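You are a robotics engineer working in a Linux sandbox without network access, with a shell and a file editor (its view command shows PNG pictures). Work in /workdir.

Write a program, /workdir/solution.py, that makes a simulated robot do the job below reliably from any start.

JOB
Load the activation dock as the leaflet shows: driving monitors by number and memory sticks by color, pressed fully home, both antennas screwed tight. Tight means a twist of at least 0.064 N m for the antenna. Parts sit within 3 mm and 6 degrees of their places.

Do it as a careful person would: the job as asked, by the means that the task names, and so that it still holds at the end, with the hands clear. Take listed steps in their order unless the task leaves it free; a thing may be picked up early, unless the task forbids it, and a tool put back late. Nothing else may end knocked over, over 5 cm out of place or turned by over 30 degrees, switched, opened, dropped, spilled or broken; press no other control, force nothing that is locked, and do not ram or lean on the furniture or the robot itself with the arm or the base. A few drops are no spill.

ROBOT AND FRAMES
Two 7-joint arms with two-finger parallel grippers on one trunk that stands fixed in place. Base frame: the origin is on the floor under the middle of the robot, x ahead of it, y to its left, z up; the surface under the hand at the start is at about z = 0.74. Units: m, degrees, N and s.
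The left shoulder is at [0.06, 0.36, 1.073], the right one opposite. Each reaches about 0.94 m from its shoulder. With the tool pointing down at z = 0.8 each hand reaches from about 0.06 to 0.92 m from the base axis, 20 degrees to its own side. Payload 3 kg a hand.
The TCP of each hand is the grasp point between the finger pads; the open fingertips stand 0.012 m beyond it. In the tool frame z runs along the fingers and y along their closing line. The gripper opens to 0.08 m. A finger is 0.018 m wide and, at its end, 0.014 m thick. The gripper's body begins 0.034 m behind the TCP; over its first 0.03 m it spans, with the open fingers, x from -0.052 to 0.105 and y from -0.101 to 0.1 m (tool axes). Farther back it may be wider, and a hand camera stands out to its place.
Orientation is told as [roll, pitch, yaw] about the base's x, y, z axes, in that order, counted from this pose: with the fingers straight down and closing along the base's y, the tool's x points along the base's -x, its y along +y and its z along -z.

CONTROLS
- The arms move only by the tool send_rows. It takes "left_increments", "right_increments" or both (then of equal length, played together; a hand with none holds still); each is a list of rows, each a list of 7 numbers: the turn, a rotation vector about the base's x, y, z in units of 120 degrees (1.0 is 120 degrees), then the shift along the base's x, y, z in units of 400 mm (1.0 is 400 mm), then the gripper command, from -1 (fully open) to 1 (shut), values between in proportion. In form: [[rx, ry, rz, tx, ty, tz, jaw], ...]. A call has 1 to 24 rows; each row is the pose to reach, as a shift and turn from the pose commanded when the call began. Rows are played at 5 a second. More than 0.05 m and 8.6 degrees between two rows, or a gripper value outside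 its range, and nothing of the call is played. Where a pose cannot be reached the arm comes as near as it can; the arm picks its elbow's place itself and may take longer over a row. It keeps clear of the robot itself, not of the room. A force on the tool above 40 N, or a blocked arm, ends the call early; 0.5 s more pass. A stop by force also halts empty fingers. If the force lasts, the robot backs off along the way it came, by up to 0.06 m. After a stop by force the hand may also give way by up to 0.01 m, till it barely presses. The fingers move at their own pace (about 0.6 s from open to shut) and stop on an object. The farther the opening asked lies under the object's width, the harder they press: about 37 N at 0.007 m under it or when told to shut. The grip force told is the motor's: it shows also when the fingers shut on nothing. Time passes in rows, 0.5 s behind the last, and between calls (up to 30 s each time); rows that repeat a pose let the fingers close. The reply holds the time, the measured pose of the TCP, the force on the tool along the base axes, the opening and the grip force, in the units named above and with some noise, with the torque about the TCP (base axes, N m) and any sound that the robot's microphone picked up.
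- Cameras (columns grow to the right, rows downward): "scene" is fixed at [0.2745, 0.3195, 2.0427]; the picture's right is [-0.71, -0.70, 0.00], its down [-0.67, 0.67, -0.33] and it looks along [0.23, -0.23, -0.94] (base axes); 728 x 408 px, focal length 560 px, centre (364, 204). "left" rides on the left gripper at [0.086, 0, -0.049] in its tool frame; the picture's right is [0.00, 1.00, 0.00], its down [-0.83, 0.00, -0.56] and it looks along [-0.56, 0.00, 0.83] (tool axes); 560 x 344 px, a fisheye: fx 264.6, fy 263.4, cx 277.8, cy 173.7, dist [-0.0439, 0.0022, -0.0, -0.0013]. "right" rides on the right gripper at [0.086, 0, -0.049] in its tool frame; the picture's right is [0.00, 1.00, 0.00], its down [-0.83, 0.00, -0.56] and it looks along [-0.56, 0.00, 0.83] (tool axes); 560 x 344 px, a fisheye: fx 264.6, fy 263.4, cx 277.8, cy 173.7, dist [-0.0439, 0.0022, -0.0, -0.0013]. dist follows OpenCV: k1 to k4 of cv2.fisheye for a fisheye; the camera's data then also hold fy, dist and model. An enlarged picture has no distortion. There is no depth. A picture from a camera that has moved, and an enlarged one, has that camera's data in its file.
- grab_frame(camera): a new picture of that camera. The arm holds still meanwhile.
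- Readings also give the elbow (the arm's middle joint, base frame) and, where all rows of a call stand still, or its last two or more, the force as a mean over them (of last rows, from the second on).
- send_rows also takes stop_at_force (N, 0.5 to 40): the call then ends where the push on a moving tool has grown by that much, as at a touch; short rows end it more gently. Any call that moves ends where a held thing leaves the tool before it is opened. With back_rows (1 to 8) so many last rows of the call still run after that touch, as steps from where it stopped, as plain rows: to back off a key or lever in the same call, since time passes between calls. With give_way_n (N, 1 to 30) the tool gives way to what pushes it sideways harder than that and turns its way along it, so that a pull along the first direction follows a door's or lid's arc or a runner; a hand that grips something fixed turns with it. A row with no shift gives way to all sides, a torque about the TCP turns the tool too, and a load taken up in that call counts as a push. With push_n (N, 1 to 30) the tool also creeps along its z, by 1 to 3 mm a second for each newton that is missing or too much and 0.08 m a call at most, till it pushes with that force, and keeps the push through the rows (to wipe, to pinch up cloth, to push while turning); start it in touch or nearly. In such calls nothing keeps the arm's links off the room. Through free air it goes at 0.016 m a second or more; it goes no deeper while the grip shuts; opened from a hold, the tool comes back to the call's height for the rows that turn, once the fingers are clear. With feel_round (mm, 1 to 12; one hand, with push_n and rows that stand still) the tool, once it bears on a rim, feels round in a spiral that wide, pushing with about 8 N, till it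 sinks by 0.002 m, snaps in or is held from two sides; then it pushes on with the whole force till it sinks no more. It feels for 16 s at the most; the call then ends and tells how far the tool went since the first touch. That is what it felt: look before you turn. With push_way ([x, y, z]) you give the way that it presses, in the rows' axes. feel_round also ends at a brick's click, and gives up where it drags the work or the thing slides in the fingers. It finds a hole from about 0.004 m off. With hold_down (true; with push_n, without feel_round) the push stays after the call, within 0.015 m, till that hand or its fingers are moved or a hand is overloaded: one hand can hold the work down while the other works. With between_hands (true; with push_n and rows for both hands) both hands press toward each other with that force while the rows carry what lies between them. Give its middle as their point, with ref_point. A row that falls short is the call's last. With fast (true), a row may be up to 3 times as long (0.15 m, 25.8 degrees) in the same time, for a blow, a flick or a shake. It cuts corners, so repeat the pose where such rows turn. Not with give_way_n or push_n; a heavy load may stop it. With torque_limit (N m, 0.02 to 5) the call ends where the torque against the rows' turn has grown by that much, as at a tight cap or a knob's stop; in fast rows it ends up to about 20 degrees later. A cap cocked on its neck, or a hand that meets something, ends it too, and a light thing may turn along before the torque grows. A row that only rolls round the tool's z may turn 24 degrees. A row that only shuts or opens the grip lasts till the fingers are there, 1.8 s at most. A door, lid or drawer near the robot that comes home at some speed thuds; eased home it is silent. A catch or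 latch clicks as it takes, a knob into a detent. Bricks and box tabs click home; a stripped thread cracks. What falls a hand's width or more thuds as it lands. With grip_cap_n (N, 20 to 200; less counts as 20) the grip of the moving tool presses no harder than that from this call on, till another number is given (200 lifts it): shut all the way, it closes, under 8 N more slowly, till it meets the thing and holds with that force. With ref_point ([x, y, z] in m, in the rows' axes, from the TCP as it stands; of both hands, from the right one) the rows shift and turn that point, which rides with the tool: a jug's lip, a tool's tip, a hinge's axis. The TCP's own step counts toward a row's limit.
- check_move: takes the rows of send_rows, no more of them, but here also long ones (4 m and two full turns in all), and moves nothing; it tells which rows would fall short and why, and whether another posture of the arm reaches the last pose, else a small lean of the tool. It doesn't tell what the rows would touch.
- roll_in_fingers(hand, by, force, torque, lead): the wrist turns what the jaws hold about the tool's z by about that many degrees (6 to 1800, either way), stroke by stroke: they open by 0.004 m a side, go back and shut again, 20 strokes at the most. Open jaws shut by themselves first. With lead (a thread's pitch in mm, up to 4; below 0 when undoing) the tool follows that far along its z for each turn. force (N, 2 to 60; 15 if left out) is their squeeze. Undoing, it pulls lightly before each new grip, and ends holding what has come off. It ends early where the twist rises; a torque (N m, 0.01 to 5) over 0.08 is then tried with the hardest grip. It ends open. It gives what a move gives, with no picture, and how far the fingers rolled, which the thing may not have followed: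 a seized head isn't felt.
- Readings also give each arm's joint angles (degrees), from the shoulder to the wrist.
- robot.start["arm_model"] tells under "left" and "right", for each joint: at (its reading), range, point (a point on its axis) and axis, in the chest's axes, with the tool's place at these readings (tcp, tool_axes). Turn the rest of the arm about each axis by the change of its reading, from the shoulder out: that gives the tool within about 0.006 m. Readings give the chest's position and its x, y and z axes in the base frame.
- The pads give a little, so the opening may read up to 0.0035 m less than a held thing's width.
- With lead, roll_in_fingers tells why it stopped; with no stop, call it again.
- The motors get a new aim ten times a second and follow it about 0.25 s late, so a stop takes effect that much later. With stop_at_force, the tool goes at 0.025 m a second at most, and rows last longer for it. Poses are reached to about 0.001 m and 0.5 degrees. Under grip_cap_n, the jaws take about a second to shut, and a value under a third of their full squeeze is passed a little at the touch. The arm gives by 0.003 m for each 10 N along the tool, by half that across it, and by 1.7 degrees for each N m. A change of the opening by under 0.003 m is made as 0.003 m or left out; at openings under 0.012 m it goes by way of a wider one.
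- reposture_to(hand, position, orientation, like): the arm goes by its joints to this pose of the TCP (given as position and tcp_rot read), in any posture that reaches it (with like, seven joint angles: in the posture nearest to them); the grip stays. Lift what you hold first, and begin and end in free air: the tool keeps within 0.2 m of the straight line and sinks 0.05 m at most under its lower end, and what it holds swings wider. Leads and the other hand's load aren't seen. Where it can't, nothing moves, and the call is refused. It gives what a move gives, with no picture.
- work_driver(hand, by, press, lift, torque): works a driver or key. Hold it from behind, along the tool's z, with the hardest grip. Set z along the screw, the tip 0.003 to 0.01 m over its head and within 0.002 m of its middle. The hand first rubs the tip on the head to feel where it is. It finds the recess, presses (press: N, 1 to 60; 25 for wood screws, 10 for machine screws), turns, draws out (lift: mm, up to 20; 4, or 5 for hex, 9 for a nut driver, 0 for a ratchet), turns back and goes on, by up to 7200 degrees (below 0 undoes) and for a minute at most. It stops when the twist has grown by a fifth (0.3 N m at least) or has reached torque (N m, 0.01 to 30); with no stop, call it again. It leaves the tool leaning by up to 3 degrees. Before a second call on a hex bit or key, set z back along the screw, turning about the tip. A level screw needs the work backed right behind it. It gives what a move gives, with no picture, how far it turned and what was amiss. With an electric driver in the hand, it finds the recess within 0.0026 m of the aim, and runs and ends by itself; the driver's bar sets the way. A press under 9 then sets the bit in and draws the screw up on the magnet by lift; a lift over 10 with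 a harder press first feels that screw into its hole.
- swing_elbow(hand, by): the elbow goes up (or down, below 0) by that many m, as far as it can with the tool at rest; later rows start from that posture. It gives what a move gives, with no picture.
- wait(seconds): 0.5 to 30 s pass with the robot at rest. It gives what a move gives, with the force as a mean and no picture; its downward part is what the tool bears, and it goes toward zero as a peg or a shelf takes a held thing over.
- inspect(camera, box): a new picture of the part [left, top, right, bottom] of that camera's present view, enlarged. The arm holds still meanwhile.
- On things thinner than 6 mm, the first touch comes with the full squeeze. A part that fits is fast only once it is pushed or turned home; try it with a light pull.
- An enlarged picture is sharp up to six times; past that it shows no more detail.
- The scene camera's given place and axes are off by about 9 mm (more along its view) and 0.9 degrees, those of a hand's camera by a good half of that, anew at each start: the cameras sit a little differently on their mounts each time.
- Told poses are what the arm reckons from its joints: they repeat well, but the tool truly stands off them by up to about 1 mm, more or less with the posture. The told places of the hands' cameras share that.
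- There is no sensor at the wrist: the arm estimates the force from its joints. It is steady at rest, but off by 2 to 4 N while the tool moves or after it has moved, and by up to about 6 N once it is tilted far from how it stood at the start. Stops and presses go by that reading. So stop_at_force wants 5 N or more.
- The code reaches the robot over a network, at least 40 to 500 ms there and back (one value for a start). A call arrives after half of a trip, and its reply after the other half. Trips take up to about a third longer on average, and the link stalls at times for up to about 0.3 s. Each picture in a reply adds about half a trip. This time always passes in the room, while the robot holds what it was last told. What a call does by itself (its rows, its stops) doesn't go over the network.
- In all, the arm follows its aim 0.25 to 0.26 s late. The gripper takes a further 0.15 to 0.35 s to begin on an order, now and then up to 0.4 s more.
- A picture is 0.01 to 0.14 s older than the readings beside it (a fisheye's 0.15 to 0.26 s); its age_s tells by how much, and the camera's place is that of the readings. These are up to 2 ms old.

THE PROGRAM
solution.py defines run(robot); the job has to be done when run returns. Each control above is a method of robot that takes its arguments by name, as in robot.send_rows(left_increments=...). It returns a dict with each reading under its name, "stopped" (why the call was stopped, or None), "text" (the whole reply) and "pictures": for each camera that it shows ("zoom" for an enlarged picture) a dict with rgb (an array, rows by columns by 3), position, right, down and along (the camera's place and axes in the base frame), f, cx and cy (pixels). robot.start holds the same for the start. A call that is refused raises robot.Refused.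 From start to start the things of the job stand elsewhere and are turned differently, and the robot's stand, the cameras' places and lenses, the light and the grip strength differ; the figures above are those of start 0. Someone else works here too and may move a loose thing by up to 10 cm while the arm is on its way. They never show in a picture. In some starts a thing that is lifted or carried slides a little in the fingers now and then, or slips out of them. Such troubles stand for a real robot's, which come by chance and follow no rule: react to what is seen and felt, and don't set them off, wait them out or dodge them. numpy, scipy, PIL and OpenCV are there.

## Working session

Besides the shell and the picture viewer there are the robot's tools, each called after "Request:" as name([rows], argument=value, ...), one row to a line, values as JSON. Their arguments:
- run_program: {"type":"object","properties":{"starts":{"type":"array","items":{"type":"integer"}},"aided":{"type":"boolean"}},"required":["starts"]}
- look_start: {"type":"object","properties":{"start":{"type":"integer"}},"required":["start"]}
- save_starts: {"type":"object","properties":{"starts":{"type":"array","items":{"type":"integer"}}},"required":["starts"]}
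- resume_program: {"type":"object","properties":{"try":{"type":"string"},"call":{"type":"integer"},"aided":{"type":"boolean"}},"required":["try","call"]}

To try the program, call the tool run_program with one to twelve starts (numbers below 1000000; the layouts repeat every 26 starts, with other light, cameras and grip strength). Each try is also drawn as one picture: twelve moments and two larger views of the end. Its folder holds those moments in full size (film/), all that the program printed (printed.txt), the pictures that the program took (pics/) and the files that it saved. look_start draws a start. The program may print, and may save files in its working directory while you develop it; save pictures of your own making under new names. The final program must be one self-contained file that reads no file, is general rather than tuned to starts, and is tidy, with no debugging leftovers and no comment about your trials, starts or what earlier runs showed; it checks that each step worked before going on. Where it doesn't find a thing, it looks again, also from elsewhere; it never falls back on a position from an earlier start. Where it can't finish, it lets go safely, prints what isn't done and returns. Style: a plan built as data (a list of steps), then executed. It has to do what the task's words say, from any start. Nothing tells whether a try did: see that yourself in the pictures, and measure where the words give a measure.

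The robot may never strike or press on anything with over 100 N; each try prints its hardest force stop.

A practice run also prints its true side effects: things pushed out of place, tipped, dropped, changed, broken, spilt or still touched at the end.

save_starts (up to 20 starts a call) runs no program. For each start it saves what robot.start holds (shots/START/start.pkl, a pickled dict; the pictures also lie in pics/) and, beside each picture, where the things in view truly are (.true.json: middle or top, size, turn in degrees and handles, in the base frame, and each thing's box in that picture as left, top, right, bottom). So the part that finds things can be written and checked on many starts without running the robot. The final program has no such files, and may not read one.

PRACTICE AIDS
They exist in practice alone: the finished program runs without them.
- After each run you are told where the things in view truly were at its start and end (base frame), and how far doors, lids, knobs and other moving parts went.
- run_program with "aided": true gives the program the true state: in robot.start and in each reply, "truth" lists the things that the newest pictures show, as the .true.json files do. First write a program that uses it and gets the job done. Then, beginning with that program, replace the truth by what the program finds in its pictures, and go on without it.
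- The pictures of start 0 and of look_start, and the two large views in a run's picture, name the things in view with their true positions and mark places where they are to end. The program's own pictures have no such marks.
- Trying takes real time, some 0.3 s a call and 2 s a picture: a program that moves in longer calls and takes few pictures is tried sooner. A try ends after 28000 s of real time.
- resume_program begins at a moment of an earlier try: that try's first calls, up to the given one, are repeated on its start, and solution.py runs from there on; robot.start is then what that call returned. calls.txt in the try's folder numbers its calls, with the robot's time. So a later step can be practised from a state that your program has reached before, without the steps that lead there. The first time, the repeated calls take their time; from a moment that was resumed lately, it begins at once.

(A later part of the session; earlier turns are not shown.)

```bash
cd /workdir; cat src/c_vision2.py; echo ------; grep -n -i "truth\|open(\|pickle\|debug\|trial\|TODO\|imwrite\|sleep\|layout" solution.py; grep -n "print(" solution.py; for s in $(seq 186 197); do echo $s $(grep -c slipped runs/040_start$s/printed.txt) $(tail -1 runs/040_start$s/printed.txt); done; python -m py_compile solution.py && cmp solution.py runs/040_start197/solution.py && echo same
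```

```text
# ---------------------------------------------------------------- finding things

def blend(views, points, colour, bodies):
    """How well an (m, n, 3) array of points matches the colour, averaged over the views."""
    total, count = 0.0, 0.2 * len(views)
    for view in views:
        seen = telling(view, points, colour, bodies)
        total, count = total + seen * likeness(view.colours(points), colour), count + seen
    return np.float32(1.2 * total / count)


def spot_leaflet(views, dock):
    """The leaflet's pose, by the bright edge along its foot and the ends of its blank hem."""
    grid = plane_grid(dock @ pose((0, 0.21, -DOCK_HEIGHT)), 0.45, 0.13, 3 * MM)
    solid = [(dock, DOCK_SHAPE)]
    image = blend(views, grid, "white", solid)
    edge = ramp(cv2.filter2D(image, -1, np.float32([[1], [0], [0], [0], [-1]])), 0.03, 0.15)
    score, leaflet = match_pattern(edge, grid, drawn([(rectangle(0, 0, 210, 5), 1.0)], 0, 521),
                                   (0.235, 0.018), range(-24, 25))
    if score < 0.5:
        return None
    hem = plane_grid(leaflet @ pose(rotation=turn(X, LEAFLET_LEAN)) @ pose(0.018 * Y), 0.33, 0.009, 3 * MM)
    brightness = blend(views, hem, "white", solid).mean(axis=0)
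    rise = np.convolve(brightness, (1, 1, 1, 0, -1, -1, -1), "same")
    rough = leaflet @ pose((np.argmax((rise[:-140] - rise[140:])[3:-3]) - 37) * 3 * MM * X)
    return fit(views, silhouette(LEAFLET_SHAPE, 5 * MM), rough, ON_A_LEVEL, (16, 10, 6, 4), solid)[0]


def spot_holder(views, dock, sign):
    """The pose of the wooden holder to the left (sign 1) or right of the dock."""
    grid = plane_grid(dock @ pose((-0.26 * sign, 0, HOLDER_HEIGHT - DOCK_HEIGHT)), 0.25, 0.30, 4 * MM)
    solid = [(dock, DOCK_SHAPE)]
    score, holder = match_pattern(blend(views, grid, "wood", solid), grid,
                                  drawn([(rectangle(0, 0, 53, 90), 1.0)], 0), (0.07, 0.107),
                                  range(-90, 90, 3))
    if score < 0.5:
        return None
    return fit(views, silhouette(HOLDER_SHAPE, 4 * MM), shifted(holder, -HOLDER_HEIGHT / 2 * Z),
               ON_A_LEVEL, (8, 5, 3), solid)[0]


def inside(points, bodies, margin=0.0):
    """Which points lie in one of the bodies, or within the margin of it."""
    mask = np.zeros(points.shape[:-1], bool)
    for frame, pieces in bodies:
        local = apply(inverse(frame), points)
        for piece in pieces:
            near = np.linalg.norm(local - piece.middle, axis=-1) < piece.size + 2 * margin
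            mask[near] |= piece.distance(local[near]) < margin
    return mask


def likely_places(views, dock, piece, bodies, count):
    """Where over the table all views show a lump that could be the piece, likeliest first."""
    grid = np.array([plane_grid(dock @ pose((0.04, 0, level * MM - DOCK_HEIGHT)), 0.39, 0.26, 5 * MM)
                     for level in (6, 16, 28, 40, 52, 64)])
    thinnest = np.ptp(piece.extremes, axis=0)[:2].min()
    too_wide = np.ones((6, 6) if thinnest < 15 * MM and piece.colour == "black" else (13, 13))
    smoothing = (3, 3) if thinnest > 20 * MM else (1, 1)
    levels = (cv2.blur(blend(views, level, piece.colour, bodies), smoothing) for level in grid)
    share = np.array([cv2.morphologyEx(level, cv2.MORPH_TOPHAT, too_wide) for level in levels])
    share *= ~inside(grid, bodies, 3 * MM)
    for _ in range(count):
        best = np.unravel_index(share.argmax(), share.shape)
        if share[best] < 0.15:
            return
        yield grid[best]
        share[np.linalg.norm((grid - grid[best])[..., :2], axis=-1) < 0.035] = 0


def centre_of(views, rough, colour, bodies):
    """The middle of the coloured lump next to a rough place."""
    steps = np.arange(-10, 11) * 3 * MM
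    points = rough + np.stack(np.meshgrid(steps, steps, steps), axis=-1).reshape(21, -1, 3)
    share = blend(views, points, colour, bodies)
    share *= (points[..., 2] > TABLE) & ~inside(points, bodies)
    weights = np.maximum(share - 0.7 * share.max(), 0) + 1e-9
    return np.average(points.reshape(-1, 3), axis=0, weights=weights.ravel())


class Patch:
    """The piece of a view round a point, for scoring filled silhouettes."""

    HALF, SPACING = 30, 1.6 * MM

    def __init__(self, view, centre, pieces, bodies):
        self.camera = pose(view.eye, facing(centre - view.eye))
        self.focal = np.linalg.norm(centre - view.eye) / self.SPACING
        self.pieces = pieces
        half = self.HALF * self.SPACING
        grid = plane_grid(pose(centre, self.camera[:3, :3]), half, half, self.SPACING)[::-1]
        nearer = grid + 0.02 * unit(view.eye - grid)
        gains = [np.zeros(grid.shape[:2])] * (len(pieces) + 1)
        for index, piece in enumerate(pieces):
            if piece.colour:
                match = np.float32(likeness(view.colours(grid), piece.colour))
                if piece.colour != "black":
                    match = cv2.morphologyEx(match, cv2.MORPH_CLOSE, np.ones((5, 5)))
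                gains[index + 1] = telling(view, nearer, piece.colour, bodies) * (match - 0.4)
        self.gains = np.array(gains)
        self.worth = np.mean(self.gains[1, 15:-15, 15:-15] != 0) ** 3 / self.focal

    def scores(self, frames, floor):
        """For each pose, how far the pixels of its silhouette above the floor bear it out."""
        pixels = []
        for piece in self.pieces:
            corners = np.einsum("nij,kj->nki", frames[:, :3, :3], piece.extremes) + frames[:, None, :3, 3]
            corners[..., 2] = np.maximum(corners[..., 2], floor)
            local = apply(inverse(self.camera), corners)
            pixels.append(np.int32(16 * (local[..., :2] / local[..., 2:] * self.focal + self.HALF)))
        eye_heights = ((self.camera[:3, 3] - frames[:, :3, 3]) * frames[:, :3, 2]).sum(axis=1)
        spans = np.array([(p.extremes[:, 2].min(), p.extremes[:, 2].max()) for p in self.pieces])
        result = np.zeros(len(frames))
        for number, height in enumerate(eye_heights):
            labels = np.zeros(self.gains.shape[1:], np.uint8)
            for index in np.argsort(-np.abs(spans - height).sum(axis=1)):
                cv2.fillConvexPoly(labels, cv2.convexHull(pixels[index][number]), int(index) + 1, shift=4)
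            result[number] = np.take_along_axis(self.gains, labels[None], 0).sum()
        return result


def attitudes(round_part):
    """Rotations that cover every way a part may lie; its half turn is left open."""
    for lean in (0, 30, 60, 90, 120, 150, 180):
        for azimuth in range(0, 360 if 0 < lean < 180 else 180, 20):
            for spin in range(0, 180 if 0 < lean < 180 and not round_part else 1, 30):
                yield turn(Z, azimuth) @ turn(X, lean) @ turn(Z, spin)


def squared(frame, round_part, within):
    """The frame with its steepest axis set plumb (a round part's axis: plumb or level), if near."""
    axis = frame[:3, 2] if round_part else frame[:3, np.abs(frame[2, :3]).argmax()]
    aim = unit(axis * (1, 1, 0)) if round_part and abs(axis[2]) < 0.7 else Z * np.sign(axis[2])
    off = angle_between(axis, aim)
    return turned(frame, np.cross(axis, aim), off) if off < within else frame


def refine(views, start, part, bodies):
    """A part's pose fitted to close views, resting squarely if the edges allow; and the agreement."""
    reaches = (5, 4, 3, 2, 1.2, 0.8)
    free, agreement = fit(views, silhouette(part.shape), start, ANY_WAY, reaches, bodies)
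    square = fit(views, silhouette(part.shape), squared(free, part.round, 20), PLUMB, reaches, bodies)
    slight = gap(square[0], free)[1] < 12
    return square if square[1] > agreement - (0.2 if slight else 0.06) else (free, agreement)


def search(views, rough, part, landmark, bodies):
    """The pose of a part whose landmark is near a rough place, and the share of edges that agree."""
    shape, round_part = part.shape, part.round
    centre = centre_of(views, rough, landmark.colour, bodies)
    column = np.array([(*centre[:2], z) for z in np.arange(TABLE, centre[2], MM)] + [(*centre[:2], TABLE)])
    floor = max([TABLE, *column[inside(column, bodies), 2]])
    patches = sorted((Patch(view, centre, shape, bodies) for view in views), key=lambda p: -p.worth)[:5]

    def scores(frames):
        return sum(patch.scores(np.array(frames), floor) for patch in patches)

    frames = [pose(centre - rotation @ landmark.middle, rotation) for rotation in attitudes(round_part)]
    ranked = [frames[index] for index in np.argsort(-scores(frames))]
    seeds = [next(frame for frame in ranked if frame[2, 2] > 0.99)]
    for frame in ranked:
        if len(seeds) < 5 and all(angle_between(frame[:3, 2], seed[:3, 2]) > 45 for seed in seeds):
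            seeds.append(frame)
    found = []
    for frame in seeds:
        for size in (4, 4, 4, 2, 2):
            steps = np.diag([MM] * 3 + [0.04] * 3) * size
            tries = [frame] + [nudged(frame, step) for step in (*steps, *-steps)]
            frame = tries[scores(tries).argmax()]
        square = squared(frame, round_part, 25)
        square = shifted(square, min(0, floor - apply(square, part.corners)[:, 2].min()) * Z)
        for start, stiffness in ((frame, ANY_WAY), (square, PLUMB)):
            fitted, agreement = fit(views, silhouette(shape), start, stiffness, (4, 3, 2, 1.5), bodies)
            found.append((scores([fitted])[0], agreement, fitted))
    best = max(1, *(area for area, _, _ in found))
    _, agreement, frame = max(found, key=lambda entry: entry[0] / best + entry[1])
    return frame, agreement


# The centre lines of the printed digits, in mm on a monitor's top face.
DIGITS = {
    1: [(-4, 4.2), (0.3, 6.8), (0.3, -6.5), (-4, -6.5), (4.3, -6.5)],
    2: [(-4, 3.6), (-2.8, 6), (-0.2, 6.8), (2.6, 5.8), (3.5, 3.2), (2, 0.5), (-2.5, -3.3),
        (-4, -6.4), (4, -6.4)],
    3: [(-4, 4.2), (-2.5, 6.3), (0, 6.8), (2.6, 5.8), (3.3, 3.4), (2, 0.9), (-0.8, 0.2),
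        (2.4, -0.5), (3.8, -3.2), (2.7, -5.9), (0, -6.7), (-2.8, -6), (-4.2, -3.8)],
    4: [(4.8, -3.4), (-4.6, -3.4), (1.6, 6.6), (2.4, 6.6), (2.4, -6.6)],
    5: [(3.8, 6.6), (-3.2, 6.6), (-3.7, 0.3), (-1.5, 1.6), (0.7, 1.8), (3.2, 0.4), (3.9, -2.5),
        (2.8, -5.6), (0, -6.7), (-2.6, -6), (-4, -4)],
    6: [(3.4, 4.8), (2.2, 6.4), (0, 6.8), (-2.6, 5.3), (-3.8, 1), (-3.6, -3.2), (-2.3, -5.9),
        (0.2, -6.7), (2.8, -5.6), (3.8, -2.6), (2.9, 0.4), (0.5, 1.4), (-1.8, 0.7), (-3.6, -1.5)],
}


def read_number(views, frame):
    """The number on an upright monitor (None if unclear), and its pose with the number upright."""
    readings = []
    for view, half_turn in itertools.product(views, (0, 180)):
        candidate = frame @ pose(rotation=turn(Z, half_turn))
        rgb = view.colours(plane_grid(candidate @ pose(0.02 * Z), 0.0105, 0.0115, 0.25 * MM))
        ink = np.float32(np.linalg.norm(rgb - np.median(rgb, axis=(0, 1)), axis=-1))
        for number, line in DIGITS.items():
            template = np.zeros((73, 61), np.float32)
            cv2.polylines(template, [np.int32(np.round(np.array(line) * (4, -4) + (30, 36)))], False, 1, 10)
            score = cv2.matchTemplate(ink, cv2.GaussianBlur(template, (0, 0), 1), cv2.TM_CCOEFF_NORMED)
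            readings.append((score.max(), number, candidate))
    score, number, candidate = max(readings, key=lambda reading: reading[0])
    return (number if score > 0.72 else None), candidate


def plug_clarity(view, frame, part, bodies):
    """How clearly the outline of a stick's metal plug shows, whatever lies behind it."""
    body, plug = part.shape
    eye = apply(inverse(frame), view.eye)
    points, normals = plug.outline(eye, 0.8 * MM)
    clear = np.isinf(body.crossing(eye, points, 1.5 * MM))
    points, normals = apply(frame, points[clear]), normals[clear] @ frame[:3, :3].T
    seen = view.shows(points) & ~hidden(view.eye, points, [*own_hand(view), *bodies])
    if seen.sum() < 10:
        return 0.0
    strip = points[seen, None] + np.arange(-5, 6)[None, :, None] * 0.4 * MM * normals[seen, None]
    profile = np.log(view.colours(strip) + 0.05)
    return np.percentile(np.linalg.norm(profile[:, 3:] - profile[:, :-3], axis=2).max(axis=1), 30)


def plug_end(views, frame, part, bodies):
    """A stick's pose with its plug at the right end; the coloured body alone does not tell."""
    flipped = turned(frame, frame[:3, 0], 180, apply(frame, part.shape[0].middle))
    low, high = sorted((frame, flipped), key=lambda candidate: -candidate[2, 2])
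    if low[2, 2] > 0.9:
        return low
    clarity = [sum(plug_clarity(view, end, part, bodies) for view in views) for end in (low, high)]
    return high if clarity[1] > clarity[0] else low


def is_still_there(views, part, bodies):
    """Whether wide views bear out the pose that a part was last known to have."""
    if part.pose is None:
        return False
    frame, agreement = fit(views, silhouette(part.shape[:1]), part.pose, ON_A_LEVEL, (3, 2, 1.5), bodies)
    return agreement > 0.33 and gap(frame, part.pose)[0] < 3 * MM


def shows_colour(views, frame, part, bodies):
    """Whether the top of a part's body has the part's own colour."""
    points = apply(frame, surface_of(part.shape[:1], 4 * MM))
    top = points[points[:, 2] > points[:, 2].max() - 2 * MM]
    return blend(views, top[None], part.shape[0].colour, bodies).mean() > 0.45


def share_in_leaflet(frame, part, bodies):
    """How much of a part a pose would put inside the leaflet, whose print can pass for a part."""
    leaflet = [body for body in bodies if body[1] is LEAFLET_SHAPE]
    return inside(apply(frame, surface_of(part.shape, 4 * MM)), leaflet).mean()


def is_buried(frame, part, bodies):
    """Whether a pose would put the part inside the table or another thing."""
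    middle = apply(frame, [part.shape[0].middle])
    return (middle[0, 2] < TABLE or inside(middle, bodies, -MM)[0]
            or share_in_leaflet(frame, part, bodies) > 0.3)


def slid_pose(view, part, expected, ways, bodies):
    """The pose of a held part, which may have slid from the expected one along one of the ways."""
    model = silhouette(part.shape)

    def support(way, distance):
        _, normals, offsets, weights = measure_edges(view, model, shifted(expected, distance * way),
                                                     2.5 * MM, bodies)
        say = np.abs(normals @ way) + 0.02
        agree = weights * ramp(np.abs(offsets), 2 * MM, 0.5 * MM)
        return say @ agree / (say.sum() + 1) + 0.2 * (distance == 0)

    slides = itertools.product(ways, np.arange(0, 36, 1.5) * MM)
    way, distance = max(slides, key=lambda slide: support(*slide))
    return fit([view], model, shifted(expected, distance * way), springs([1, 1, 1, FIXED, FIXED, FIXED]),
               (2.5, 1.5, 1, 0.7), bodies)[0]
------
1328:        todo = np.arange(len(tools))
1330:            openings[todo] = widths[todo] + 2 * play * MM
1331:            free = self.headroom(carried(tools[todo], finger_points(openings[todo])), margin) > 1.8 * MM
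1332:            costs[todo[free]], todo = cost, todo[~free]
1333:        todo = np.flatnonzero(np.isfinite(costs))
1335:            todo = todo[self.headroom(carried(tools[todo], HAND_POINTS), margin) < margin * MM]
1336:            costs[todo] += cost
1791:                print(trouble)
2094:                print(trouble)
2244:                print(trouble)
2277:            print(f"Could not {step.title}: {trouble}")
2281:    print("Not done: " + ", ".join(missing) if missing else "The dock is loaded.")
186 0 The dock is loaded.
187 0 The dock is loaded.
188 0 The dock is loaded.
189 1 The dock is loaded.
190 4 The dock is loaded.
191 0 The dock is loaded.
192 0 The dock is loaded.
193 1 The dock is loaded.
194 2 The dock is loaded.
195 0 The dock is loaded.
196 0 The dock is loaded.
197 4 The dock is loaded.
same
```

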